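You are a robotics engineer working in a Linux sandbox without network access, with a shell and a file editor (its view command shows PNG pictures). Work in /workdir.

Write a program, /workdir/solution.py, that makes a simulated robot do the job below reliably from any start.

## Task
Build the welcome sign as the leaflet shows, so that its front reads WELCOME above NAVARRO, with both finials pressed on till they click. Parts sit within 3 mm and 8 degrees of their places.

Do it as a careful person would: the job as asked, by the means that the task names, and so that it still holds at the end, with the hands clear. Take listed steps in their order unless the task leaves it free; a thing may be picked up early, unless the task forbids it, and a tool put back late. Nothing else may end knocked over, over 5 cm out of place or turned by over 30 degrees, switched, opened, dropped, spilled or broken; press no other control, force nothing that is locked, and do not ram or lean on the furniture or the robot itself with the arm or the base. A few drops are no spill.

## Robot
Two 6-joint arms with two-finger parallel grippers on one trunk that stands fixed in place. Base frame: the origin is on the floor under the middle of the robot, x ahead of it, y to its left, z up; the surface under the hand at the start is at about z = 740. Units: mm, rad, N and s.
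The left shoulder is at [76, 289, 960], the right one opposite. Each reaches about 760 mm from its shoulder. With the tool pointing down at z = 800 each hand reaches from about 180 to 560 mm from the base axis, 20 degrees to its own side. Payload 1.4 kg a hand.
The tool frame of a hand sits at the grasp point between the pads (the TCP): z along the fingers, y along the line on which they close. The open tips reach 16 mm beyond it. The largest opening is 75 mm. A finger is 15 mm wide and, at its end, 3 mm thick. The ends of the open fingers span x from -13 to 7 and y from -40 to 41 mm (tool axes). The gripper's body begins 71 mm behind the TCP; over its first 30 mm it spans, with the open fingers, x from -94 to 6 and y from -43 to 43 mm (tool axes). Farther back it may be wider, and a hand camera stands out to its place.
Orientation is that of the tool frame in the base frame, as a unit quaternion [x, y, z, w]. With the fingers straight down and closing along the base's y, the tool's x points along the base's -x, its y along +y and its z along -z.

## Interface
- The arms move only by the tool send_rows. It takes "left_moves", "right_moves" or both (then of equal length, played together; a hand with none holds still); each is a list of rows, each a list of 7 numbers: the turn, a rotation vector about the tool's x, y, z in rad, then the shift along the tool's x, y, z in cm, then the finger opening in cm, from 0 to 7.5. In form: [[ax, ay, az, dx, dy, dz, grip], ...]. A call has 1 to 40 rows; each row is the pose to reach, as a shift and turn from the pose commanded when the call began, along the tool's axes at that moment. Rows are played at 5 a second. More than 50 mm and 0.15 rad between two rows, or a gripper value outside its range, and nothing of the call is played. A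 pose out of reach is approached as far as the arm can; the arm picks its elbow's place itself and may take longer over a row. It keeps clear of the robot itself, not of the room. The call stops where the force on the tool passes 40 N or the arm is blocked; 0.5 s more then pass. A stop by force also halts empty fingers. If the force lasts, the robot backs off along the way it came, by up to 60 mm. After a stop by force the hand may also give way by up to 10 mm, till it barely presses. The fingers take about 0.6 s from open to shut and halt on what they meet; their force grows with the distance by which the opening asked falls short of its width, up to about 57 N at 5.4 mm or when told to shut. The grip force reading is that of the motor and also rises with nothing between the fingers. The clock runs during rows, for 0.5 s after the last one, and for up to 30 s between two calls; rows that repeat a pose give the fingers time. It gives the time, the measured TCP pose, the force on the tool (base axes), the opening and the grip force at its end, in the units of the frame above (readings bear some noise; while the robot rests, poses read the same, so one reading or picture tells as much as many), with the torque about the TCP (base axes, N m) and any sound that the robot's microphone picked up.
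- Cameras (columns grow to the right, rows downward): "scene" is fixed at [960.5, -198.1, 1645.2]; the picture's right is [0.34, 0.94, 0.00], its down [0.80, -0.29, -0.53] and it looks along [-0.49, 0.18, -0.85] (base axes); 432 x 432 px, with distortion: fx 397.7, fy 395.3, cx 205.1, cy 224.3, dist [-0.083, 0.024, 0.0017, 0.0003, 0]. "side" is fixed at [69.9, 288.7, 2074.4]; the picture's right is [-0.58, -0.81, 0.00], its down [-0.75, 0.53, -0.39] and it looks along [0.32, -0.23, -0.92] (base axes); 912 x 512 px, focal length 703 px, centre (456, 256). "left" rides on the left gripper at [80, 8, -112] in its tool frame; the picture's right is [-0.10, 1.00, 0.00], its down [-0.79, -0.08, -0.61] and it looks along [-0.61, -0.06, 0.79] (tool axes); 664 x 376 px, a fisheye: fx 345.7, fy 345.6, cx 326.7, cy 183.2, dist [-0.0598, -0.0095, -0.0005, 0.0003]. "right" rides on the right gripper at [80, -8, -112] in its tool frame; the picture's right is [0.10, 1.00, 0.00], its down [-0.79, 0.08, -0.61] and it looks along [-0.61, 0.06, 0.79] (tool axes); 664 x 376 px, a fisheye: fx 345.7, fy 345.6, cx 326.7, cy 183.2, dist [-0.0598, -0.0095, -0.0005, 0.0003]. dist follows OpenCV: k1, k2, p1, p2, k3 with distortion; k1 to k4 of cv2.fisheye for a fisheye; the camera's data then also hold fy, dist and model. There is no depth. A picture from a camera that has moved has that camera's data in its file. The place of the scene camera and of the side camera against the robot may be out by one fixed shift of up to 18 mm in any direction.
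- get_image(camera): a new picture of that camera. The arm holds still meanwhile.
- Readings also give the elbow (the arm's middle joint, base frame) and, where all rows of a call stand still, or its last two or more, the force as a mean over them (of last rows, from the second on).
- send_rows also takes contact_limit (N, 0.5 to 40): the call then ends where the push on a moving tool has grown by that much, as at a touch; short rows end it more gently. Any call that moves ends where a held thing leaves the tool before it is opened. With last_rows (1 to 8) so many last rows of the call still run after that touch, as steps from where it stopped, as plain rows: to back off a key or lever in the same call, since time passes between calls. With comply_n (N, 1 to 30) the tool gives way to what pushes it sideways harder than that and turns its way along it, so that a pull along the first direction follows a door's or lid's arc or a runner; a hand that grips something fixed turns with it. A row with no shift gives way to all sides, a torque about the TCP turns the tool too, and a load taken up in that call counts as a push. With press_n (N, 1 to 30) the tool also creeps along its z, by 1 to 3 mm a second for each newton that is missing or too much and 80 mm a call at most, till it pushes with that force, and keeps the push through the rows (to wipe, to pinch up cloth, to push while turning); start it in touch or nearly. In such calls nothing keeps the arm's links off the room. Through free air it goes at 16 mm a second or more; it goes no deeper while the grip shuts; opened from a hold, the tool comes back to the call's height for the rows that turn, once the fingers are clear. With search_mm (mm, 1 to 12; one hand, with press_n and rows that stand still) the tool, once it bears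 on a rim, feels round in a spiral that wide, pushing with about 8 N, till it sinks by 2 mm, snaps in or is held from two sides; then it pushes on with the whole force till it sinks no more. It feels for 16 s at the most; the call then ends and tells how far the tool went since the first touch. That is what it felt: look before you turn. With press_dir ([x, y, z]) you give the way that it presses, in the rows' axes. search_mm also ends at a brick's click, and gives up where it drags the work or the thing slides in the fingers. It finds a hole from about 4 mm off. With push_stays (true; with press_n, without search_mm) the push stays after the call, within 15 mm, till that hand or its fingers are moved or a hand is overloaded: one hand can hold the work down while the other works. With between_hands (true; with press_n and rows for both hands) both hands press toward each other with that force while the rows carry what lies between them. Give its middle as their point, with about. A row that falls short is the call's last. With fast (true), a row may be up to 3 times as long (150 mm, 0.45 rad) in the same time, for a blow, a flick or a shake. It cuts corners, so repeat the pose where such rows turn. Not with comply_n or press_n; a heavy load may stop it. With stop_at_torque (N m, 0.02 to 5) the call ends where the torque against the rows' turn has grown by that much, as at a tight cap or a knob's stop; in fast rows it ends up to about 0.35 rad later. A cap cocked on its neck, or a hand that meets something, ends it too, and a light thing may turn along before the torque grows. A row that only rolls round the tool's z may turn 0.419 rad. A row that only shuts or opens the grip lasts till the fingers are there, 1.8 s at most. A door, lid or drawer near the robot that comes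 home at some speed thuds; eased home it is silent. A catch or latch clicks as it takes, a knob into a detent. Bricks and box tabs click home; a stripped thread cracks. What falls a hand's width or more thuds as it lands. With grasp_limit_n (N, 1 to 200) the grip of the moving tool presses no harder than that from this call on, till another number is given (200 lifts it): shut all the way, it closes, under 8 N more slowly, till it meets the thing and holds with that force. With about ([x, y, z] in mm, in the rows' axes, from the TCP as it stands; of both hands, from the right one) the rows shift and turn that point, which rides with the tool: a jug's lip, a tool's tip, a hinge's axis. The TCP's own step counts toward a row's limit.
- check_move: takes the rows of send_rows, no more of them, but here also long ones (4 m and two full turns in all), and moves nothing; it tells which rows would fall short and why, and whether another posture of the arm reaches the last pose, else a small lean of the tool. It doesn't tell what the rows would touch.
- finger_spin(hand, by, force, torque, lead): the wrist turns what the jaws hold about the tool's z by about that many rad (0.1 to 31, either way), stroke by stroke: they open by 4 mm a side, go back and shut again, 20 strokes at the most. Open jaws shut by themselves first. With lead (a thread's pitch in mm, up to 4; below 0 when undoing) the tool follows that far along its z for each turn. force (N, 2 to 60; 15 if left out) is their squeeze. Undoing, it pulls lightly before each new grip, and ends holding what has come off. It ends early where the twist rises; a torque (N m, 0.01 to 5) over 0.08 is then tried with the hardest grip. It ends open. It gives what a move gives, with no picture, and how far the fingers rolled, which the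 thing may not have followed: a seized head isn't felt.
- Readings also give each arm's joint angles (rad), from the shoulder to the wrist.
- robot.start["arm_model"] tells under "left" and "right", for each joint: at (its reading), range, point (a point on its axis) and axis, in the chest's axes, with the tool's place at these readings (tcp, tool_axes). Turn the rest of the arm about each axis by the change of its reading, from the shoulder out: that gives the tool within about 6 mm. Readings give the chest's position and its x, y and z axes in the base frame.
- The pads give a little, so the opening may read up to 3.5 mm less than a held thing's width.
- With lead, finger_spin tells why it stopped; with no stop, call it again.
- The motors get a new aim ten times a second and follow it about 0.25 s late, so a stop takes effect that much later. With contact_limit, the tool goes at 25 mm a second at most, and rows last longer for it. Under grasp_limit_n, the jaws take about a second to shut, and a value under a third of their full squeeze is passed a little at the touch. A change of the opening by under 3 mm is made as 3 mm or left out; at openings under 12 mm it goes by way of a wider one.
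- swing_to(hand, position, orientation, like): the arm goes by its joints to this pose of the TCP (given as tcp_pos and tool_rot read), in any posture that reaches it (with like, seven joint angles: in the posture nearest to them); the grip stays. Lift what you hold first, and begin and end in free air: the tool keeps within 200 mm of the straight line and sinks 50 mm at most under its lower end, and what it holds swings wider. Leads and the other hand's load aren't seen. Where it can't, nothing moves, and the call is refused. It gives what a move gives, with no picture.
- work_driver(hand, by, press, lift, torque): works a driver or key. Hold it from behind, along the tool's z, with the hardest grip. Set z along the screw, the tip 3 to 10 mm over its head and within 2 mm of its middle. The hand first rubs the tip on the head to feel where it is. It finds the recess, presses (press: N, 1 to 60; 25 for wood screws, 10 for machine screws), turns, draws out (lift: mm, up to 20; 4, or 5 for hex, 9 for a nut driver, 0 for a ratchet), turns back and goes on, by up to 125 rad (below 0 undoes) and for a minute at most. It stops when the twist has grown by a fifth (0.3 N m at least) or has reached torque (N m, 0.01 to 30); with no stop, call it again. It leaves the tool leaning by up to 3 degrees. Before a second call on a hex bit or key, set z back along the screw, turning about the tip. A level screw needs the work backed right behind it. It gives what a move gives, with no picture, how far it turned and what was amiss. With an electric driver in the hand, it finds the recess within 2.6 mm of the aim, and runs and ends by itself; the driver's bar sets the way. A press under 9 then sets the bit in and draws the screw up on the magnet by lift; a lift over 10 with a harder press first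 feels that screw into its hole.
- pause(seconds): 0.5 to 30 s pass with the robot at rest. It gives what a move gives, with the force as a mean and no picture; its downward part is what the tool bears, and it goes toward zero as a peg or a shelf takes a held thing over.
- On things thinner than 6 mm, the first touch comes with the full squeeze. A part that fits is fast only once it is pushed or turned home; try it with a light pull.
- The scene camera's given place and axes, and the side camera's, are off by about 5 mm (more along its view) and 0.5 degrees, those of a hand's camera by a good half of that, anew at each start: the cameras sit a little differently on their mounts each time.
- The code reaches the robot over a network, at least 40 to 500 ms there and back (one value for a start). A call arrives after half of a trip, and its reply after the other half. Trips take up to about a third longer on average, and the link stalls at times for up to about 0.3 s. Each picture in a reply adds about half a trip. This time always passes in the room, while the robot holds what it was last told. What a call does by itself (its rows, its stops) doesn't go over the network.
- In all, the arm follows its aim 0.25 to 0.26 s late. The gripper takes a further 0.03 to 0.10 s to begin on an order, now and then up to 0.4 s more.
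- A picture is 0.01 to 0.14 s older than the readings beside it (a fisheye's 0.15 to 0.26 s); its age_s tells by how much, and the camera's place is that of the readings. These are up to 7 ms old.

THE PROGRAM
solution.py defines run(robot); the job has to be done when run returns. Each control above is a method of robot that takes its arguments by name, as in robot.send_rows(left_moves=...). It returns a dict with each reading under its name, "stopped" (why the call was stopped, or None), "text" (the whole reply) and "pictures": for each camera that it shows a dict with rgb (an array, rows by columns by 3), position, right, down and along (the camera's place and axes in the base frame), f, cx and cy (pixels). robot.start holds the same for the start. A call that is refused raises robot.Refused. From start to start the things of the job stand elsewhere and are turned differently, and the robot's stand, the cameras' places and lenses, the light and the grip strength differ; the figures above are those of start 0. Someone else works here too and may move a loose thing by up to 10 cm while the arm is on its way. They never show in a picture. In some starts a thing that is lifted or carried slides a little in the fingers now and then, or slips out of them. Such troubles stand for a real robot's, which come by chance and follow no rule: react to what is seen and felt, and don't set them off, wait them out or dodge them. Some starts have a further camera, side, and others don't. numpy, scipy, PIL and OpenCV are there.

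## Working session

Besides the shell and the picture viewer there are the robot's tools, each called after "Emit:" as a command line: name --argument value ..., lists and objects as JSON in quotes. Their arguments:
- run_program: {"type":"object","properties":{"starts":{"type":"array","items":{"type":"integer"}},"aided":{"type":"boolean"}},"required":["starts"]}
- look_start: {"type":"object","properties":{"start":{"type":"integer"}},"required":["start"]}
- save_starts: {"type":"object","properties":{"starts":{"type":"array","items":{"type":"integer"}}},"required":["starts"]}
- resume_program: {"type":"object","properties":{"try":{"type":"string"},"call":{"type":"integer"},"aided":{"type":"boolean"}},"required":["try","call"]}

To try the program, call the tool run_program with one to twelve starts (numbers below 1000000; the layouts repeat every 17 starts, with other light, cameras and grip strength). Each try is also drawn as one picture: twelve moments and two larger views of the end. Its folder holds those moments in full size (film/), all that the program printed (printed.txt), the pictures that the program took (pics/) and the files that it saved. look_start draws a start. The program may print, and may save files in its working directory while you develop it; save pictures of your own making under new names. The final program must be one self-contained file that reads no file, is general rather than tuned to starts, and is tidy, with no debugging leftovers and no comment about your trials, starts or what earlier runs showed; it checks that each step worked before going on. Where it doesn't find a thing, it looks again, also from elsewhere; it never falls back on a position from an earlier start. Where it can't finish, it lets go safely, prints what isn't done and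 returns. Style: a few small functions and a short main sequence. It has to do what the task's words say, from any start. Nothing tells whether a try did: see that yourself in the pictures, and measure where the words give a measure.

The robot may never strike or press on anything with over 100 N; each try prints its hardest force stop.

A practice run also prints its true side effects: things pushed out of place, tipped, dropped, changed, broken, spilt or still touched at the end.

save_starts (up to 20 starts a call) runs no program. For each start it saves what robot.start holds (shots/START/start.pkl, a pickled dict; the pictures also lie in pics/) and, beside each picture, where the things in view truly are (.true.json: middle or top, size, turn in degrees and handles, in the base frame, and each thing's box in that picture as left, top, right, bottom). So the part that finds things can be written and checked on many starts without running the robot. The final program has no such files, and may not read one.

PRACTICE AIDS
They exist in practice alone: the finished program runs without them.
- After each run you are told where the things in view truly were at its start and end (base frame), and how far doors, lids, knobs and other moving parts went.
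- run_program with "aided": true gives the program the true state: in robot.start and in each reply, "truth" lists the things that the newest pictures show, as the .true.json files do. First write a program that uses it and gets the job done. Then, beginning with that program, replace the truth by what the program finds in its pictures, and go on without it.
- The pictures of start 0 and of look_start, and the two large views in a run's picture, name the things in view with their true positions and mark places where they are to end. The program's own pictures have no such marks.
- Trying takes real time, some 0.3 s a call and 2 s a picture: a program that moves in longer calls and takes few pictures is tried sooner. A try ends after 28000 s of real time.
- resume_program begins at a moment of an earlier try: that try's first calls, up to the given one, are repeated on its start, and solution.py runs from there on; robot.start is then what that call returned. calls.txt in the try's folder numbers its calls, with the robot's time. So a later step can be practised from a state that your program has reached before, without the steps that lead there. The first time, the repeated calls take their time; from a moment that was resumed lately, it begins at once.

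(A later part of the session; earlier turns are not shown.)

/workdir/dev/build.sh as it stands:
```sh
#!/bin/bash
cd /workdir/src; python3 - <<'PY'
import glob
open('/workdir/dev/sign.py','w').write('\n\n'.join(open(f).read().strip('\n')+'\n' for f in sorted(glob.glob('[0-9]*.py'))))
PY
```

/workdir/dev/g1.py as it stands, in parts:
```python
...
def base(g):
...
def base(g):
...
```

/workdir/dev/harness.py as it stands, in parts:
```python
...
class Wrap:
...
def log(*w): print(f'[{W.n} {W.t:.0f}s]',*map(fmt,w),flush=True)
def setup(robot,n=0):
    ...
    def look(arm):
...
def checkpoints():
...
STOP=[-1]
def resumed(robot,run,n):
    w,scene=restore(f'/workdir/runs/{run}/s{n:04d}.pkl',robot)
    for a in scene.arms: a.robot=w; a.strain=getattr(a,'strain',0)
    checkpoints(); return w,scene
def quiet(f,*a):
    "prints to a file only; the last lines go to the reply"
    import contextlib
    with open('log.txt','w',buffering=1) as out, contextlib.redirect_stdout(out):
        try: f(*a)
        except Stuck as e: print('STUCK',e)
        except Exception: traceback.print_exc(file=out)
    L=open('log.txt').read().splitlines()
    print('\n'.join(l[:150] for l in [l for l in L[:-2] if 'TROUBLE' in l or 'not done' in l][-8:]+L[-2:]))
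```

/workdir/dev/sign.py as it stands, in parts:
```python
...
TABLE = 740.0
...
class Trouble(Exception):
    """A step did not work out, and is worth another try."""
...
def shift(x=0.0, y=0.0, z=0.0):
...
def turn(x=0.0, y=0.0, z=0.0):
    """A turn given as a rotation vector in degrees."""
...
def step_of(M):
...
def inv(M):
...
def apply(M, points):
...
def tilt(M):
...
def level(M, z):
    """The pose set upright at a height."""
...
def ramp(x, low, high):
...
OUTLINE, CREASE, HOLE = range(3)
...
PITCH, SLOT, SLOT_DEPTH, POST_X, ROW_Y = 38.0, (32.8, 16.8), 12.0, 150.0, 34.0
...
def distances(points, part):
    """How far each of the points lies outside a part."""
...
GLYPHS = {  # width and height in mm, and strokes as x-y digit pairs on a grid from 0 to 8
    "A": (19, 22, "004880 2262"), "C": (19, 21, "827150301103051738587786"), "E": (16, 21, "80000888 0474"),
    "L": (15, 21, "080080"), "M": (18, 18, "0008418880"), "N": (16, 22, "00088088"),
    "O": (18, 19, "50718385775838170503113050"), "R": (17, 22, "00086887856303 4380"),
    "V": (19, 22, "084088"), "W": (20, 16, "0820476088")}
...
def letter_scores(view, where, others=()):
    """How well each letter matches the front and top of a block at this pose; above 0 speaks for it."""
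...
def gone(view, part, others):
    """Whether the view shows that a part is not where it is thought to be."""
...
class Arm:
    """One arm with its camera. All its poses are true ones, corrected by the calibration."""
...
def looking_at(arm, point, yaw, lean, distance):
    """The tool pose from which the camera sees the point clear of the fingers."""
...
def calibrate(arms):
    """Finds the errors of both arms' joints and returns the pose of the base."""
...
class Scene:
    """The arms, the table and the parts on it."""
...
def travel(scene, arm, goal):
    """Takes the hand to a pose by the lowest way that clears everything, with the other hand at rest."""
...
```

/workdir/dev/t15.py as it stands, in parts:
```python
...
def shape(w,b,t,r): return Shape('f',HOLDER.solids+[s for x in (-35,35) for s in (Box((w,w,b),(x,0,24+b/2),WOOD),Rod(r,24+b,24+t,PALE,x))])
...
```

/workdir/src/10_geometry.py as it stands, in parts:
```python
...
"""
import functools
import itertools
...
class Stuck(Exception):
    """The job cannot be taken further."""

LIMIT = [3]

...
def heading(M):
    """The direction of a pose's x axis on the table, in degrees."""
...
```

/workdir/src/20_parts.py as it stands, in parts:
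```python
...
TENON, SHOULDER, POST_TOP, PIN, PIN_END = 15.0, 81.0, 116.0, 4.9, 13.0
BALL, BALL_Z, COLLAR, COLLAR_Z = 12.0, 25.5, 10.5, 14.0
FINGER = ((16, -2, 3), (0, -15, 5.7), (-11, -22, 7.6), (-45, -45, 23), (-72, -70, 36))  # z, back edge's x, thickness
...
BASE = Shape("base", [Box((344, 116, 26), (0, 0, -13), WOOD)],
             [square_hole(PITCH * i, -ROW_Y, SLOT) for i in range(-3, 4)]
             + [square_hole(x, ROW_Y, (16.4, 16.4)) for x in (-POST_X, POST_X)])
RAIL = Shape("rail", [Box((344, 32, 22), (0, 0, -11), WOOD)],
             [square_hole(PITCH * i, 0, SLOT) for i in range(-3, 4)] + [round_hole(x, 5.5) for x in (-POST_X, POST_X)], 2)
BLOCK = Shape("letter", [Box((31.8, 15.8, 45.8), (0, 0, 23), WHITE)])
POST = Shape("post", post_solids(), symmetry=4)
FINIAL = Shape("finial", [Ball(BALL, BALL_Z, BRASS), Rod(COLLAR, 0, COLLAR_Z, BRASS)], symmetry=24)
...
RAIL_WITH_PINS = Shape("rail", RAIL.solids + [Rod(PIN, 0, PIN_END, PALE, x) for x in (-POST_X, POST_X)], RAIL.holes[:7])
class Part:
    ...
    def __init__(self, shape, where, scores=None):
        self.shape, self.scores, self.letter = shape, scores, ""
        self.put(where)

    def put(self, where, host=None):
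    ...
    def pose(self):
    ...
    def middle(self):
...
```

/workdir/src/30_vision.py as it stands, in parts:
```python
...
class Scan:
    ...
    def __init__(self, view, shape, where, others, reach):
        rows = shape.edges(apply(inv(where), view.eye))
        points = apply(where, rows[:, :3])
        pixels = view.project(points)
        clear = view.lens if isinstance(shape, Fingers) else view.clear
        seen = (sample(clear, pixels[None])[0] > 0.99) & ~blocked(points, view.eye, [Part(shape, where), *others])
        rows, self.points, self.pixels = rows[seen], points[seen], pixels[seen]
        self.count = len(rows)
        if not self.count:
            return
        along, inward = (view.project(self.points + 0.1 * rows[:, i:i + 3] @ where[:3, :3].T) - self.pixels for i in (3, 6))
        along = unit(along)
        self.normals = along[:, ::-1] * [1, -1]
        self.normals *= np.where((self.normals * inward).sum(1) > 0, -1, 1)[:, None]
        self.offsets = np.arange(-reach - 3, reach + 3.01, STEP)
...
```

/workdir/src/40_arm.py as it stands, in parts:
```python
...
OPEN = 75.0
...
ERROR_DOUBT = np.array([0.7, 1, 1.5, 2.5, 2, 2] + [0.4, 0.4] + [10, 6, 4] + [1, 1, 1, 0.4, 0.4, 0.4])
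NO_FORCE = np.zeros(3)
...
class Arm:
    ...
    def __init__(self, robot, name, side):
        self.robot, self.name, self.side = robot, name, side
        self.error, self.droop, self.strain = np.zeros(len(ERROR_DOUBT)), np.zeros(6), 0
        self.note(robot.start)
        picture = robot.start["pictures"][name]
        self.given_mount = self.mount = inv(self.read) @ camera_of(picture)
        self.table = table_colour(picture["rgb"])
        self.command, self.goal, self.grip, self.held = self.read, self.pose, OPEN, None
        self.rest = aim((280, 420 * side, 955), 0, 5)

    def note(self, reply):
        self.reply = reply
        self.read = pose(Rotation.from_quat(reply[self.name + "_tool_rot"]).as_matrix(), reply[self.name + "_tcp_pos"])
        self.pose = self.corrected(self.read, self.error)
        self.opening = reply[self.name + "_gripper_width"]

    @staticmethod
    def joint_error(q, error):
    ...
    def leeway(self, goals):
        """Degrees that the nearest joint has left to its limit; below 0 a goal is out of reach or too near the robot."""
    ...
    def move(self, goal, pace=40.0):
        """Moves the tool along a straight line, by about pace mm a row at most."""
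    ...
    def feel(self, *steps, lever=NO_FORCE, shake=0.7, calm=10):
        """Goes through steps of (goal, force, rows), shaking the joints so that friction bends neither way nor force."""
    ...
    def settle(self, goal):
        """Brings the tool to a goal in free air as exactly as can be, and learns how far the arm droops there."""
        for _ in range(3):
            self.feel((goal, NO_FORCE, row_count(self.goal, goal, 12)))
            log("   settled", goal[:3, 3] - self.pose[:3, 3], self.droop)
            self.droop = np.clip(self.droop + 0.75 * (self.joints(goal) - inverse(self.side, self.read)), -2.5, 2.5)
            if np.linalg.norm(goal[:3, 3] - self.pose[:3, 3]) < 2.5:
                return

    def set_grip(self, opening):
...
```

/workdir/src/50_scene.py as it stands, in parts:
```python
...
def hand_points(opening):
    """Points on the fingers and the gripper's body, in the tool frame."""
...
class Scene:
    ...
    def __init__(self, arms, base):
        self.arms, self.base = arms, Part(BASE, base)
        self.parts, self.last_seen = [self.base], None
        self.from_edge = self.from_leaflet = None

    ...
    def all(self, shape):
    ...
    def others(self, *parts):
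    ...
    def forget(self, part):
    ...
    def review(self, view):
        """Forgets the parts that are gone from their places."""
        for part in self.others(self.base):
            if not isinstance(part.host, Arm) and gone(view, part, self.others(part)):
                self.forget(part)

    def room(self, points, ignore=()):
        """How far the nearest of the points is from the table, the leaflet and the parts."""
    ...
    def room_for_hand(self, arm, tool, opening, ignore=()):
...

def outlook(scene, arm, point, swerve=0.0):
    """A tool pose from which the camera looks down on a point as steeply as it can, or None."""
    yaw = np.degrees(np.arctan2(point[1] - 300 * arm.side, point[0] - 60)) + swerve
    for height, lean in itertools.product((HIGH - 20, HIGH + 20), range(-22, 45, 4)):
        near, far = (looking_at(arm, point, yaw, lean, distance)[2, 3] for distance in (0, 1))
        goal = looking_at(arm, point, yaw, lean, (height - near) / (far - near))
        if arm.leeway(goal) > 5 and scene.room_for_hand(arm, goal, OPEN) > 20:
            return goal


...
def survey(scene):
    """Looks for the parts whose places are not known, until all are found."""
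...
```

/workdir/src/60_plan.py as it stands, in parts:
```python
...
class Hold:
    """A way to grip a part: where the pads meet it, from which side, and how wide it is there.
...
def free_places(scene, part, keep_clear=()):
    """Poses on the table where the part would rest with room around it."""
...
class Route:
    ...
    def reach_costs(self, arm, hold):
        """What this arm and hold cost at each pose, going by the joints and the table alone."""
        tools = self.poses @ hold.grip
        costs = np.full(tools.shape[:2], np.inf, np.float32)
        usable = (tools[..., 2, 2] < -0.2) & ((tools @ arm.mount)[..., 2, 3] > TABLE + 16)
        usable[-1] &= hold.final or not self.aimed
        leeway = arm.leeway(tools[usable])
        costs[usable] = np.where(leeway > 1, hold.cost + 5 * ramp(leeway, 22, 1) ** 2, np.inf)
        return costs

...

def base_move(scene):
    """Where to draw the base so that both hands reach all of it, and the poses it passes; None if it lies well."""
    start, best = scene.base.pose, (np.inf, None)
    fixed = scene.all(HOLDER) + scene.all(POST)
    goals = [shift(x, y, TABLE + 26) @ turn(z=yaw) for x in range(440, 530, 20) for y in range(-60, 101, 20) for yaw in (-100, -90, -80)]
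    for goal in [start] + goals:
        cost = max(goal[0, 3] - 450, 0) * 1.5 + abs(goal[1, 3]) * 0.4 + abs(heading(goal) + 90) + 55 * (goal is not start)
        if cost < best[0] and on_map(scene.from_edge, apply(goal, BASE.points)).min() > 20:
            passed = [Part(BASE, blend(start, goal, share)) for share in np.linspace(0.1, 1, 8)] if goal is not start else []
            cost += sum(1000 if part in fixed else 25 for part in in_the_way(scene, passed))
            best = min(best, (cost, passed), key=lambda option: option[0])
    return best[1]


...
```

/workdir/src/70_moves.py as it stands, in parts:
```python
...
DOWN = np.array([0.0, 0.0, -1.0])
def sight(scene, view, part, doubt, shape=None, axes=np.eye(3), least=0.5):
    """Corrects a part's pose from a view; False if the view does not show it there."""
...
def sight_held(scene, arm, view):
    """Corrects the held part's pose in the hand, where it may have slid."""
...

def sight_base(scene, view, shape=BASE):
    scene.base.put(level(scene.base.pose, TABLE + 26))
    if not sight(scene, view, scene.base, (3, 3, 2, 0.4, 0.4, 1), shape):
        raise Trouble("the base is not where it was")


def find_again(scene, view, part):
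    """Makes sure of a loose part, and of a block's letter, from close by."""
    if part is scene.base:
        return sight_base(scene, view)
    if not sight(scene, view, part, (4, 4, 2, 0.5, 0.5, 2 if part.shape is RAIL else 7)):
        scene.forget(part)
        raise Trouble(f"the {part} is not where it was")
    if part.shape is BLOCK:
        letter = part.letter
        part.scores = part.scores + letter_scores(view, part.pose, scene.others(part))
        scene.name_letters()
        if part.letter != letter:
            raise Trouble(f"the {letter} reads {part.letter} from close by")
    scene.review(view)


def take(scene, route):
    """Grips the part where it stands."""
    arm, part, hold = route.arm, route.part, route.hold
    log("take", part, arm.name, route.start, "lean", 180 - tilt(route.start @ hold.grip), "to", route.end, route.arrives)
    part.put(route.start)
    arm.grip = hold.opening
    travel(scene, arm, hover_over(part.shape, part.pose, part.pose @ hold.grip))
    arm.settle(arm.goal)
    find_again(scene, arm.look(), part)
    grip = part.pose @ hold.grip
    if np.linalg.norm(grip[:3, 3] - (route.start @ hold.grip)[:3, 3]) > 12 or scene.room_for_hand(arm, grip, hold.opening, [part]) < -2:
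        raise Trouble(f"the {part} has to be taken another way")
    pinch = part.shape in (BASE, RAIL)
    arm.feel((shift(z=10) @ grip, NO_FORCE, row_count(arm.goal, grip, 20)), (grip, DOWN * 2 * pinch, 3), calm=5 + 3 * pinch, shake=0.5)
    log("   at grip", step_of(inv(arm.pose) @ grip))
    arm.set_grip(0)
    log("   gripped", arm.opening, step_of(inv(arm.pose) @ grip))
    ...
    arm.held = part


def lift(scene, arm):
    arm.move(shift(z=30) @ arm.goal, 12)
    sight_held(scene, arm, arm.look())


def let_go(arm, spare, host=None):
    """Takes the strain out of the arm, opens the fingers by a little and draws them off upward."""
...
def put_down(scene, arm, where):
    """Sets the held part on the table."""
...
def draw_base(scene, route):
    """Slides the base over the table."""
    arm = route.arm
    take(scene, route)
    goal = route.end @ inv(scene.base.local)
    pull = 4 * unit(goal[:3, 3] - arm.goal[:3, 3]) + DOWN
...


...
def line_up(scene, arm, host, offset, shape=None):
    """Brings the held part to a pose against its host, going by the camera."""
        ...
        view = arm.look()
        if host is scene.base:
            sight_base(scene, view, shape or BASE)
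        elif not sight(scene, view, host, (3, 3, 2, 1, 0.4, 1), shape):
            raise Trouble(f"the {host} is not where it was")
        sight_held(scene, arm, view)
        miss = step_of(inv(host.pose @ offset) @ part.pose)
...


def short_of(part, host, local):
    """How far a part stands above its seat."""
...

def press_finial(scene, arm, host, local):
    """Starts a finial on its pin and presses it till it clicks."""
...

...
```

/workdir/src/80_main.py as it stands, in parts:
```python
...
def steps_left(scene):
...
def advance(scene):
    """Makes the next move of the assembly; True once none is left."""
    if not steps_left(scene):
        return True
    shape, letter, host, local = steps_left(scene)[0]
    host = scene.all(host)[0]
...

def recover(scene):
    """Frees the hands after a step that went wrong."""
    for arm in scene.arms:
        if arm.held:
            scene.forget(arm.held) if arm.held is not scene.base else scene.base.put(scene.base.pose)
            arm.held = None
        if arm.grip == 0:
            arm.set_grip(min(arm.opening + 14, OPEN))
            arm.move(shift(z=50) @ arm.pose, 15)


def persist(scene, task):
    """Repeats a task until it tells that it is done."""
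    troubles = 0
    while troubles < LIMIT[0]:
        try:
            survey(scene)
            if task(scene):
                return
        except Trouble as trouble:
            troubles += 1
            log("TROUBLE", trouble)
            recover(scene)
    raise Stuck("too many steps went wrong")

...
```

View /workdir/tmp/a.png

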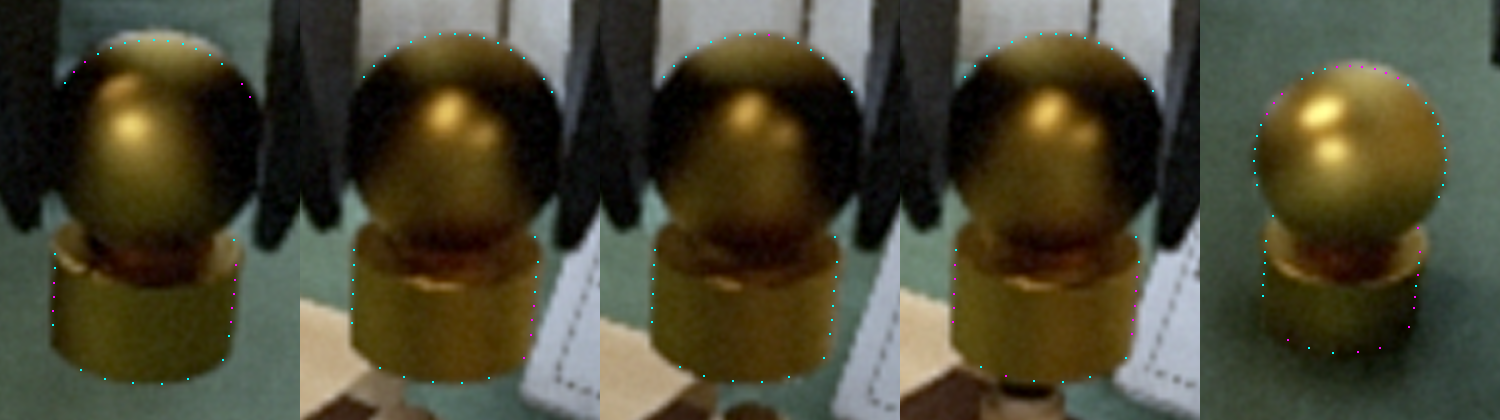

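```bash
cd /workdir; python3 - <<'E'
p='src/20_parts.py'; s=open(p).read()
s=s.replace("BALL, BALL_Z, COLLAR, COLLAR_Z = 12.0, 25.5, 10.5, 14.0","BALL, BALL_Z, COLLAR, COLLAR_Z = 12.0, 24.0, 10.5, 12.0")
s=s.replace('self.shape, self.scores, self.letter = shape, scores, ""','self.shape, self.scores, self.letter, self.clicked = shape, scores, "", False')
open(p,'w').write(s)

p='src/40_arm.py'; s=open(p).read()
s=s.replace("self.command, self.goal, self.grip, self.held = self.read, self.pose, OPEN, None","self.command, self.goal, self.grip, self.held = self.read, self.pose, OPEN, None")
s=s.replace("self.error, self.droop, self.strain = np.zeros(len(ERROR_DOUBT)), np.zeros(6), 0","self.error, self.droop, self.strain, self.heard = np.zeros(len(ERROR_DOUBT)), np.zeros(6), 0, \"\"")
s=s.replace('''        self.opening = reply[self.name + "_gripper_width"]
''','''        self.opening = reply[self.name + "_gripper_width"]
        self.heard += str(reply.get("heard", ""))
''')
s=s.replace("self.droop + 0.75 * (","self.droop + 0.65 * (")
open(p,'w').write(s)

p='src/50_scene.py'; s=open(p).read()
s=s.replace("self.parts, self.last_seen = [self.base], None","self.parts, self.last_seen, self.tried = [self.base], None, []")
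s=s.replace('''        """Forgets the parts that are gone from their places."""
        for part in self.others(self.base):
            if not isinstance(part.host, Arm) and gone(view, part, self.others(part)):''','''        """Forgets the loose parts that are gone from their places."""
        for part in self.others(self.base):
            if not part.host and gone(view, part, self.others(part)):''')
s=s.replace('''def outlook(scene''','''def bearing(arm, point):
    """The direction of a point from the arm's shoulder, in degrees."""
    return np.degrees(np.arctan2(point[1] - 300 * arm.side, point[0] - 60))


def outlook(scene''')
s=s.replace("yaw = np.degrees(np.arctan2(point[1] - 300 * arm.side, point[0] - 60)) + swerve","yaw = bearing(arm, point) + swerve")
open(p,'w').write(s)

p='src/60_plan.py'; s=open(p).read()
s=s.replace("costs[usable] = np.where(leeway > 1, hold.cost + 5 * ramp(leeway, 22, 1) ** 2, np.inf)",
"cost = hold.cost + 3 * self.scene.tried.count((arm, hold))\n        costs[usable] = np.where(leeway > 1, cost + 5 * ramp(leeway, 22, 1) ** 2, np.inf)")
s=s.replace('''def base_move(scene):''','''def place_for_held(scene, arm):
    """The nearest free place where the hand can set its part down as it is held."""
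    part = arm.held
    places = (np.array(free_places(scene, part))[:, None] @ part.shape.turns).reshape(-1, 4, 4)
    tools = places @ inv(part.local)
    far = np.linalg.norm(places[:, :2, 3] - part.middle[:2], axis=1) + 200 * ramp(arm.leeway(tools), 25, 3)
    for i in np.argsort(far)[:300]:
        if arm.leeway(tools[i]) > 3 and scene.room(apply(tools[i], hand_points(round(arm.opening + 14))), [part]) > 3:
            return places[i]
    raise Trouble(f"there is no place to put the {part} down")


def base_move(scene):''')
open(p,'w').write(s)

p='src/70_moves.py'; s=open(p).read()
s=s.replace('''def find_again(scene, view, part):
    """Makes sure of a loose part, and of a block's letter, from close by."""
    if part is scene.base:
        return sight_base(scene, view)
''','''def sight_host(scene, view, host, shape=None):
    """Corrects the pose of the base or of the rail on it."""
    if host is scene.base:
        host.put(level(host.pose, TABLE + 26))
    if not sight(scene, view, host, (3, 3, 2, 0.4 if host is scene.base else 1, 0.4, 1), shape):
        raise Trouble(f"the {host} is not where it was")


def find_again(scene, view, part):
    """Makes sure of a part, and of a block's letter, from close by."""
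    if part is scene.base or part.host:
        return sight_host(scene, view, part.host or part)
''')
a=s.index('def sight_base'); b=s.index('def sight_host')
s=s[:a]+s[b:]
s=s.replace('''def take(scene, route):
    """Grips the part where it stands."""
    arm, part, hold = route.arm, route.part, route.hold
    log("take", part, arm.name, route.start, "lean", 180 - tilt(route.start @ hold.grip), "to", route.end, route.arrives)
    part.put(route.start)
    arm.grip = hold.opening
''','''def take(scene, arm, part, hold, start):
    """Grips the part where it stands; start is its pose as the hold counts it."""
    log("take", part, arm.name, start, "lean", 180 - tilt(start @ hold.grip), "final", hold.final)
    part.put(start, part.host)
    scene.tried.append((arm, hold))
    arm.grip = hold.opening
''')
s=s.replace("(route.start @ hold.grip)[:3, 3]) > 12 or scene.room_for_hand(arm, grip, hold.opening, [part]) < -2","(start @ hold.grip)[:3, 3]) > 15 or scene.room_for_hand(arm, grip, hold.opening, [part]) < -2")
s=s.replace('''def lift(scene, arm):
    arm.move(shift(z=30) @ arm.goal, 12)
    sight_held(scene, arm, arm.look())
''','''def pick_up(scene, route):
    take(scene, route.arm, route.part, route.hold, route.start)
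    route.arm.move(shift(z=30) @ route.arm.goal, 12)
    sight_held(scene, route.arm, route.arm.look())
''')
s=s.replace('''    take(scene, route)
    lift(scene, route.arm)
    put_down(scene, route.arm, route.end)''','''    pick_up(scene, route)
    log("   to", route.end)
    put_down(scene, route.arm, route.end)''')
s=s.replace("    arm = route.arm\n    take(scene, route)\n","    arm = route.arm\n    take(scene, arm, scene.base, route.hold, route.start)\n")
s=s.replace('''        if host is scene.base:
            sight_base(scene, view, shape or BASE)
        elif not sight(scene, view, host, (3, 3, 2, 1, 0.4, 1), shape):
            raise Trouble(f"the {host} is not where it was")
''','''        sight_host(scene, view, host, shape)
''')
a=s.index('def press_finial')
s=s[:a]+'''def lower_finial(scene, arm, host, local):
    """Lowers a finial over its pin, as far as it goes without force."""
    part, above = arm.held, PIN_END + 2
    line_up(scene, arm, host, local @ shift(z=above + 6), RAIL_WITH_PINS)
    goal = host.pose @ local @ inv(part.local)
    arm.feel((shift(z=above - 3) @ goal, DOWN, 8), (shift(z=3) @ goal, 2 * DOWN, 6), calm=4)


SEATING = {  # the way in, how far the part may stop short, and how far the fingers have room to open
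    BLOCK: (slide_in, 3, 5.5), POST: (slide_in, 3, 12), RAIL: (lower_rail, 3, 14), FINIAL: (lower_finial, 6, 10)}


def seat(scene, arm, host, local):
    """Puts the held part into its place in the sign, lets go and checks that it sits there."""
    part = arm.held
    way_in, short, spare = SEATING[part.shape]
    for _ in range(5):
        way_in(scene, arm, host, local)
        log("   seated?", step_of(inv(host.pose @ local) @ part.pose))
        if short_of(part, host, local) < short:
            part.put(host.pose @ local, arm)
            let_go(arm, spare, host)
            part.local = local
            return part.shape is FINIAL or check_seat(scene, arm.look(), part)
        arm.move(shift(z=25) @ arm.pose, 10)
    raise Trouble(f"the {part} does not go into its place")


def check_seat(scene, view, part):
    """Raises Trouble, and counts the part as loose, unless the view shows it in its place."""
    host, local = part.host, part.local
    sight_host(scene, view, host)
    if not sight(scene, view, part, (1.5, 1.5, 2, 2, 2, 2)):
        scene.forget(part)
        raise Trouble(f"the {part} is not in its place")
    miss = step_of(inv(local) @ part.local)
    log("   sits", part, miss)
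    if abs(miss[2]) > 2.5 or np.abs(miss[3:5]).max() > 7:
        part.put(part.pose)
        raise Trouble(f"the {part} does not sit right")
    part.local = local


def press_home(scene, finial):
    """Grips a finial on its pin with the nearer arm, which is the stiffer, and presses ever harder till it clicks."""
    arm, rail, local = scene.arms[int(finial.middle[1] < 0)], finial.host, finial.local
    start = shift(*finial.pose[:3, 3]) @ turn(z=bearing(arm, finial.middle) - 90)
    holds = [Hold((0, 0, BALL_Z + 2), 90, lean, 2 * BALL, 0) for lean in range(8, 41, 3)]
    take(scene, arm, finial, next((hold for hold in holds if arm.leeway(start @ hold.grip) > 8), holds[-1]), start)
    grip, arm.heard, arm.held = arm.pose, "", None
    finial.put(rail.pose @ local, rail)
    for force in (12, 20, 26, 31, 36, 41):
        arm.feel((grip, force * DOWN, 4), shake=0.4, calm=3)
        log("   pressed", force, (arm.pose - grip)[:3, 3], arm.reply[arm.name + "_ft_force"], arm.heard)
        finial.clicked = "snap" in arm.heard or "click" in arm.heard
        if finial.clicked:
            break
    arm.feel((grip, NO_FORCE, 6), shake=0.4, calm=3)
    open_and_rise(arm)
    if not finial.clicked:
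        raise Trouble("the finial did not click")


def open_and_rise(arm):
    if arm.grip == 0:
        arm.set_grip(min(arm.opening + 14, OPEN))
    arm.move(shift(z=45) @ arm.goal, 12)
'''
open(p,'w').write(s)

p='src/80_main.py'; s=open(p).read()
s=s.replace('''    if not steps_left(scene):
        return True
    shape''','''    for finial in scene.all(FINIAL):
        if finial.host and not finial.clicked:
            return press_home(scene, finial)
    if not steps_left(scene):
        return True
    shape''')
s=s.replace('''    take(scene, route)
    lift(scene, route.arm)
    seat(''','''    pick_up(scene, route)
    seat(''')
a=s.index('def recover'); b=s.index('def persist')
s=s[:a]+'''def recover(scene):
    """Frees the hands after a step that went wrong. A part that is still gripped is set down on the table."""
    for arm in scene.arms:
        if arm.held and arm.held is not scene.base and arm.opening > 6:
            arm.move(shift(z=30) @ arm.goal, 12)
            put_down(scene, arm, place_for_held(scene, arm))
        elif arm.held:
            scene.forget(arm.held) if arm.held is not scene.base else scene.base.put(scene.base.pose)
            arm.held = None
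        if arm.grip == 0 or scene.room_for_hand(arm, arm.goal, arm.opening) < 10:
            open_and_rise(arm)


'''+s[b:]
s=s.replace('''        try:
            survey(scene)
            if task(scene):
                return
''','''        try:
            recover(scene)
            survey(scene)
            if task(scene):
                return
            scene.tried.clear()
''').replace('''            log("TROUBLE", trouble)
            recover(scene)
''','''            log("TROUBLE", trouble)
''')
open(p,'w').write(s)
p='dev/harness.py'; s=open(p).read()
s=s.replace("a.strain=getattr(a,'strain',0)\n","a.strain=getattr(a,'strain',0); a.heard=''\n    scene.tried=[]\n    for p in scene.parts: p.clicked=getattr(p,'clicked',False)\n")
open(p,'w').write(s)
E
sed -i 's/return part.shape is FINIAL or check_seat(scene, arm.look(), part)/if part.shape is not FINIAL:\n                check_seat(scene, arm.look(), part)\n            return/' src/70_moves.py
grep -n "sight_base" src/*.py; dev/build.sh; cat > solution.py <<'E'
import sys; sys.path.insert(0,'/workdir/dev')
from harness import *
def run(robot):
    w,scene=resumed(robot,'020_start4',282); STOP[0]=-1
    quiet(sign.persist,scene,sign.advance)
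E
```

```text
(no output)
```

Emit:
resume_program --try "020_start4" --call 282

```text
start 4: the program ran to its end; ended at 1166 s after 242 calls; force stops 0; side effects: none; picture: runs/023_start4/film.png
truly, at the start (base frame, mm): sign base middle [425.0, -18.0, 753.0], turned -93.0 degrees; sign post middle [585.0, 338.0, 808.0], turned -86.0 degrees; sign post middle [590.0, 268.0, 808.0], turned -86.0 degrees; letter rail middle [297.0, -21.0, 751.0], turned -94.0 degrees; letter block middle [304.0, -343.0, 763.0], turned -89.0 degrees; letter block middle [485.0, 238.0, 763.0], turned -127.0 degrees; letter block middle [225.0, -257.0, 763.0], turned -74.0 degrees; letter block middle [380.0, 276.0, 763.0], turned -86.0 degrees; letter block middle [557.0, -255.0, 763.0], turned -88.0 degrees; letter block middle [440.0, 224.0, 763.0], turned -78.0 degrees; letter block middle [430.0, -245.0, 763.0], turned -109.0 degrees; letter block middle [426.0, 348.0, 763.0], turned -118.0 degrees; letter block middle [479.0, -278.0, 763.0], turned -80.0 degrees; letter block middle [271.0, 289.0, 763.0], turned -83.0 degrees; letter block middle [554.0, 184.0, 763.0], turned -67.0 degrees; letter block middle [445.0, -329.0, 763.0], turned -94.0 degrees
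truly, at the end (base frame, mm): sign base middle [422.0, -19.0, 753.0], turned -92.0 degrees; sign post middle [462.0, 130.0, 808.0], turned -92.0 degrees; sign post middle [450.0, -170.0, 808.0], turned 178.0 degrees; letter rail middle [456.0, -19.0, 843.0], turned 88.0 degrees; letter block middle [461.0, 95.0, 865.0], turned -92.0 degrees; letter block middle [459.0, 57.0, 865.0], turned -92.0 degrees; letter block middle [458.0, 19.0, 865.0], turned -93.0 degrees; letter block middle [456.0, -19.0, 865.0], turned -93.0 degrees; letter block middle [383.0, -131.0, 777.0], turned -92.0 degrees; letter block middle [454.0, -95.0, 865.0], turned -92.0 degrees; letter block middle [452.0, -133.0, 865.0], turned -93.0 degrees; letter block middle [393.0, 97.0, 777.0], turned -92.0 degrees; letter block middle [388.0, -17.0, 777.0], turned -94.0 degrees; letter block middle [390.0, 21.0, 777.0], turned -93.0 degrees; letter block middle [392.0, 59.0, 777.0], turned -94.0 degrees; letter block middle [386.0, -93.0, 777.0], turned -93.0 degrees
[499 1105s] TROUBLE the rail is not where it was
[524 1166s]    sits letter E [-0.23  0.15  0.69 -0.09  0.5  -0.24]
[524 1166s] == advance 0
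```

```bash
cd /workdir; grep -v "settled\|at grip" runs/023_start4/log.txt | cut -c1-130 | awk '!/sight/ || $(NF-2)<0.62' | cut -c1-120
```

```text
[282 0s] == advance 9
[282 0s] take finial right [ 540.  -161.7  740. ]/0.2/0.0 lean 34.99 final True
[289 608s]    gripped 22.90 [ 1.    1.    2.78 -0.44  0.32  0.18]
[293 617s]    miss [ 4.38 -3.61  4.79 -1.48 -0.16  0.05]
[297 626s]    miss [-0.69  0.4   3.26  0.09  0.42  0.03]
[299 630s]    miss [-0.24  0.56  1.23  0.18  0.53  0.17]
[300 634s]    seated? [-0.37  4.26 14.9   1.43  0.35 -0.14]
[303 637s]    miss [ 0.34  1.1  12.48 -0.14  0.2  -0.44]
[305 641s]    miss [-0.9   0.02 -1.65 -0.15  0.19  0.  ]
[306 645s]    seated? [ 0.8  -1.78  3.41 -0.33 -0.12  0.22]
[309 651s] == advance 8
[309 651s] take finial left [468.6 130.8 856.4]/-112.5/0.0 lean 8.00 final False
[315 668s]    gripped 23.20 [ 1.41  0.48  2.36 -0.23  0.46  0.  ]
[316 670s]    pressed 12 [ 0.08  0.82 -1.43] [-0.2, 1.1, 11.0] 
[317 672s]    pressed 20 [ 0.57  0.62 -2.17] [-0.9, -0.3, 18.5] 
[318 675s]    pressed 26 [ 0.67  0.1  -2.84] [-1.7, 1.2, 23.1] 
[319] send_rows stopped=None {'heard': 'snap'}
[319 677s]    pressed 31 [-1.25  1.   -7.04] [-1.8, 1.2, 26.0] snap
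[322 683s] == advance 8
[322 683s] take finial right [ 503.2 -353.6  740. ]/-90.1/0.0 lean 20.02 final True
[330 703s]    gripped 22.90 [ 1.24 -0.01  2.    0.03  0.09  0.01]
[334 709s]    miss [-1.63 -2.11 10.17 -0.38  0.8  -0.12]
[336 712s]    miss [ 0.36 -1.17 -0.73 -0.09  0.16  0.19]
[337 717s]    seated? [ 0.32 -2.43  4.76 -0.48  0.11  0.24]
[340 723s] == advance 7
[340 723s] take finial right [ 453.7 -170.5  852.6]/-71.8/0.0 lean 8.00 final False
[345 732s]    gripped 23.20 [-0.24  0.07  0.61  0.12  0.1  -0.22]
[346 735s]    pressed 12 [-1.01  0.89 -1.76] [0.9, 0.6, 10.9] 
[347] send_rows stopped=None {'heard': 'snap'}
[347 737s]    pressed 20 [-1.34  0.49 -3.94] [0.0, 0.7, 17.1] snap
[350 743s] == advance 7
[350 743s] take letter W right [ 302.6 -345.5  739.9]/-88.4/0.2 lean 14.83 final True
[355 756s]    gripped 31.00 [-0.2  -0.1   0.16  0.07 -0.1  -0.07]
[357 757s]    to [ 299.4 -191.2  739.9]/-147.9/0.0
[361 769s]    sunk 2.96
[362 772s]    sunk 0.21
[365 777s] == advance 7
[365 777s] take letter W left [ 296.1 -192.   739.9]/-147.8/0.8 lean 24.70 final True
[371 798s]    gripped 31.00 [ 0.72 -0.02  0.15  0.02  0.38  0.05]
[375 804s]    miss [ 3.56 -0.12  5.64 -0.38 -0.67 -0.4 ]
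[377 808s]    miss [-1.62  0.81  0.65 -0.03  0.02  0.31]
[378 816s]    seated? [-0.68  0.43 -2.55 -0.25 -0.01 -0.06]
[382 821s]    sits letter W [-0.44  0.21 -0.24  0.9  -0.19 -0.13]
[382 821s] == advance 6
[382 821s] take letter E left [486.9 242.4 739.8]/-127.7/0.2 lean 25.20 final True
[387 835s]    gripped 31.00 [-0.84 -0.34 -0.52 -0.08 -0.18  0.07]
[391 845s]    miss [-0.81  0.16  8.45 -1.2   0.12 -0.4 ]
[393 848s]    miss [-0.36  0.07 -1.11  0.04 -0.08 -0.37]
[394 856s]    seated? [-0.43  0.75 -1.85 -0.04  0.25  0.11]
[398 862s]    sits letter E [ 0.21  0.4  -0.21  0.74 -0.05 -0.27]
[398 862s] == advance 5
[398 862s] take letter L right [ 221.8 -260.2  739.9]/-73.2/0.1 lean 30.09 final False
[404 877s]    gripped 31.00 [ 0.06  0.02 -0.64  0.27 -0.1   0.08]
[406 879s]    to [ 257.7 -208.4  739.9]/-156.2/0.0
[410 891s]    sunk 1.42
[413 896s] == advance 5
[413 896s] take letter L left [ 258.7 -211.3  739.9]/-155.7/0.9 lean 25.88 final True
[419 916s]    gripped 31.00 [ 0.87  0.59  0.86 -0.08  0.26  0.07]
[423 924s]    miss [ 0.72 -0.34  5.64 -0.52  0.23 -0.72]
[425 927s]    miss [-1.42  0.12 -1.76 -0.54 -0.04  0.  ]
[426 935s]    seated? [ 1.41  0.08 -1.91 -0.03 -0.14 -0.19]
[430 941s]    sits letter L [-0.32  0.35 -0.4   1.17 -0.33 -0.37]
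[430 941s] == advance 4
[430 941s] take letter C left [381.4 280.8 739.9]/-83.6/0.1 lean 25.07 final True
[436 956s]    gripped 31.00 [ 0.47 -0.4  -0.56  0.03  0.22 -0.02]
[440 966s]    miss [ 1.01  0.26  4.37 -0.89 -0.09 -0.64]
[443 973s]    miss [-1.24  1.89 -2.08  0.25  0.02  0.25]
[445 976s]    miss [-0.13  0.13  0.73 -0.24  0.01 -0.3 ]
[446 984s]    seated? [ 0.33  0.61 -2.44  0.21 -0.07  0.01]
[450 990s]    sits letter C [-0.1   0.53 -0.27  0.92 -0.42 -0.21]
[450 990s] == advance 3
[450 990s] take letter O right [ 559.2 -359.3  739.9]/-50.7/0.0 lean 25.02 final True
[456 1005s]    gripped 31.00 [ 2.61  1.21  1.91 -0.22  0.24  0.22]
[460 1013s]    miss [-2.3   4.8  12.36 -1.28  0.47  0.39]
[462 1017s]    miss [ 0.17  0.74 -1.49 -0.88  0.04 -0.  ]
[463 1025s]    seated? [ 0.76 -0.81 -2.35 -0.2  -0.23  0.1 ]
[467 1030s]    sits letter O [-0.42  0.2   0.07  0.16 -0.1  -0.15]
[467 1030s] == advance 2
[467 1030s] take letter M left [443.8 223.7 739.9]/-77.8/0.1 lean 35.13 final True
[473 1046s]    gripped 31.30 [ 1.47  0.4  -0.   -0.03  0.27  0.21]
[477 1055s]    miss [ 0.96 -0.49  1.98 -1.82 -0.16 -0.18]
[479 1059s]    sight rail [ 0.24 -1.3   0.7  -0.21  0.13  0.23] 0.57 0.59 202
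[479 1059s]    miss [ 1.21 -0.26 -3.14 -2.88 -0.26 -0.24]
[482 1065s]    sight rail [-0.11 -0.33 -0.08 -0.17  0.04  0.13] 0.56 0.56 209
[482 1065s]    miss [-0.43 -0.27 -1.39 -0.53 -0.19 -0.07]
[483 1073s]    seated? [ 0.09  1.01 -1.19  0.2   0.08 -0.12]
[487 1078s]    sits letter M [-0.32 -0.35  1.48  0.98  0.63  0.04]
[487 1078s] == advance 1
[487 1078s] take letter E right [ 425.9 -248.5  739.8]/-109.6/0.1 lean 25.09 final True
[493 1095s]    gripped 31.00 [ 1.41 -0.72 -0.26  0.21  0.29 -0.25]
[497 1102s]    sight rail [ 0.62 -1.37 -1.54  0.19  0.02 -0.59] 0.55 0.55 210
[497 1102s]    miss [-1.41  7.04 12.49 -0.76  0.49  0.38]
[499 1105s]    sight rail [ 0.33 -0.35  0.85 -0.    0.18  0.13] 0.48 0.50 203
[499 1105s] TROUBLE the rail is not where it was
[504 1121s]    sunk 3.26
[505 1124s]    sunk 0.10
[508 1130s] == advance 1
[508 1130s] take letter E right [ 532.1 -102.6  739.9]/3.5/0.7 lean 29.88 final True
[513 1139s]    gripped 31.00 [ 2.15  1.59  2.48 -0.24  0.24  0.23]
[517 1149s]    miss [-0.83  2.73 12.29 -1.24  0.12  0.61]
[519 1153s]    sight rail [0.88 0.45 0.94 0.05 0.21 0.2 ] 0.51 0.51 198
[519 1153s]    miss [-0.79 -0.06  0.31 -0.22 -0.38  0.01]
[520 1161s]    seated? [ 0.09 -1.76 -1.79 -0.39 -0.14 -0.05]
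[524 1166s]    sight rail [-0.44  0.25 -1.51  0.46 -0.28  0.28] 0.50 0.75 126
[524 1166s]    sits letter E [-0.23  0.15  0.69 -0.09  0.5  -0.24]
[524 1166s] == advance 0
```

View /workdir/runs/023_start4/film.png

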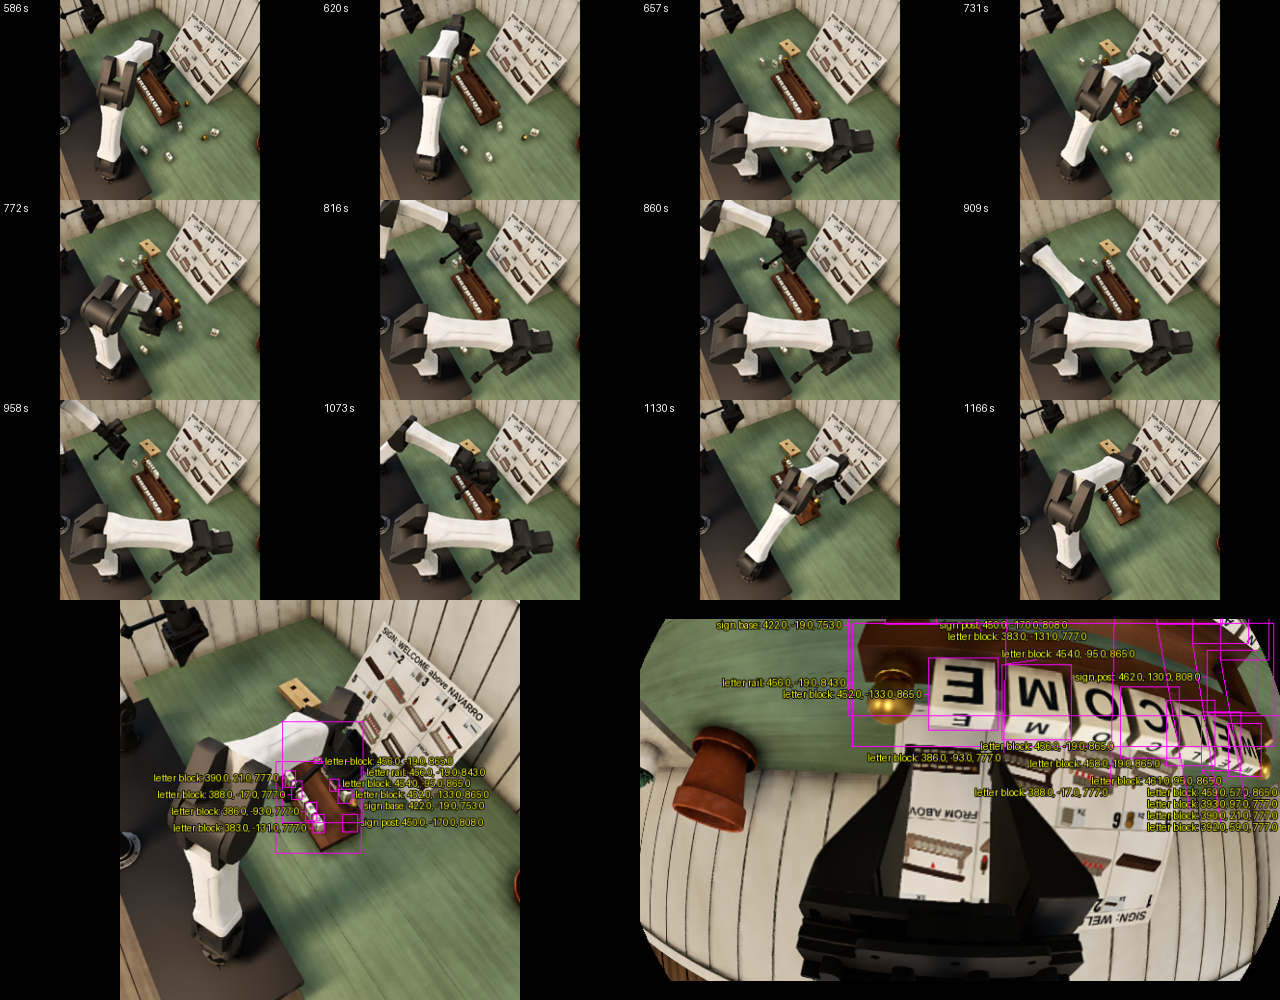

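```bash
cd /workdir; python3 - <<'E'
p='src/30_vision.py'; s=open(p).read()
s=s.replace('''        rows, self.points, self.pixels = rows[seen]''','''        for part in (part for part in others if part.host and shape.holes):
            seen &= (rows[:, 9] != HOLE) | (distances(points, part) > 3)
        rows, self.points, self.pixels = rows[seen]''')
open(p,'w').write(s)

p='src/80_main.py'; s=open(p).read()
a=s.index('def recover')
s=s[:a]+'''def inspect(scene):
    """Looks at both rows from the front, and raises Trouble unless each letter stands in its slot and reads right."""
    for host, y in ((scene.base, -ROW_Y), (scene.all(RAIL)[0], 0)):
        middle = apply(host.pose, [0, y, 15])
        arm = scene.arms[int(middle[1] < 0)]
        goals = [looking_at(arm, middle, heading(scene.base.pose) + 90, lean, 230) for lean in range(25, 50, 5)]
        arm.grip = OPEN
        travel(scene, arm, next((goal for goal in goals if arm.leeway(goal) > 5), goals[-1]))
        view = arm.look()
        for block in (block for block in scene.all(BLOCK) if block.host is host):
            check_seat(scene, view, block)
            scores = letter_scores(view, block.pose, scene.others(block))
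            log("   reads", block, list(GLYPHS)[scores.argmax()], scores.max())
            if scores[list(GLYPHS).index(block.letter)] < scores.max() - 0.2:
                raise Stuck(f"the {block} does not read right")


def recover(scene):
    """Frees the hands after a step that went wrong. A part that is still gripped is set down on the table."""
    for arm in scene.arms:
        if arm.held and arm.held is not scene.base and arm.opening > 6:
            arm.move(shift(z=30) @ arm.goal, 12)
            put_down(scene, arm, place_for_held(scene, arm))
        elif arm.held:
            scene.forget(arm.held) if arm.held is not scene.base else scene.base.put(scene.base.pose)
            arm.held = None
        if arm.grip == 0 or scene.room_for_hand(arm, arm.goal, arm.opening) < 10:
            open_and_rise(arm)


def persist(scene, task):
    """Repeats a task until it tells that it is done."""
    troubles = 0
    while troubles < LIMIT[0]:
        try:
            recover(scene)
            survey(scene)
            if task(scene):
                return
            scene.tried.clear()
        except Trouble as trouble:
            troubles += 1
            log("TROUBLE", trouble)
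    raise Stuck("too many steps went wrong")


def clear_away(scene):
    """Empties both hands and takes them away from the sign."""
    for _ in range(3):
        with contextlib.suppress(Trouble):
            recover(scene)
            for arm in scene.arms:
                travel(scene, arm, arm.rest)
            return


def run(robot):
    arms = [Arm(robot, "left", 1), Arm(robot, "right", -1)]
    try:
        scene = Scene(arms, calibrate(arms))
    except Trouble as trouble:
        return print(f"The sign is not begun: {trouble}.")
    try:
        persist(scene, bring_base_near)
        persist(scene, advance)
        print("The sign is built.")
    except Stuck as reason:
        left = [f"{shape.name} {letter}".strip() for shape, letter, _, _ in steps_left(scene)]
        print(f"The sign is not done: {reason}. Still to be put in: {', '.join(left) or 'nothing'}.")
    clear_away(scene)
'''
s=s.replace('''    if not steps_left(scene):
        return True
''','''    if not steps_left(scene):
        inspect(scene)
        return True
''')
open(p,'w').write(s)
p='src/10_geometry.py'; s=open(p).read()
s=s.replace("import functools","import contextlib\nimport functools").replace("LIMIT = [3]","LIMIT = [10]")
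open(p,'w').write(s)
E
dev/build.sh; cat > dev/full.py <<'E'
import sys; sys.path.insert(0,'/workdir/dev')
from harness import *
def run(robot):
    w=setup(robot); checkpoints(); quiet(sign.run,w)
E
cp dev/full.py solution.py; free -m
```

```text
               total        used        free      shared  buff/cache   available
Mem:            3984         339        3667          13         200        3644
Swap:              0           0           0
```

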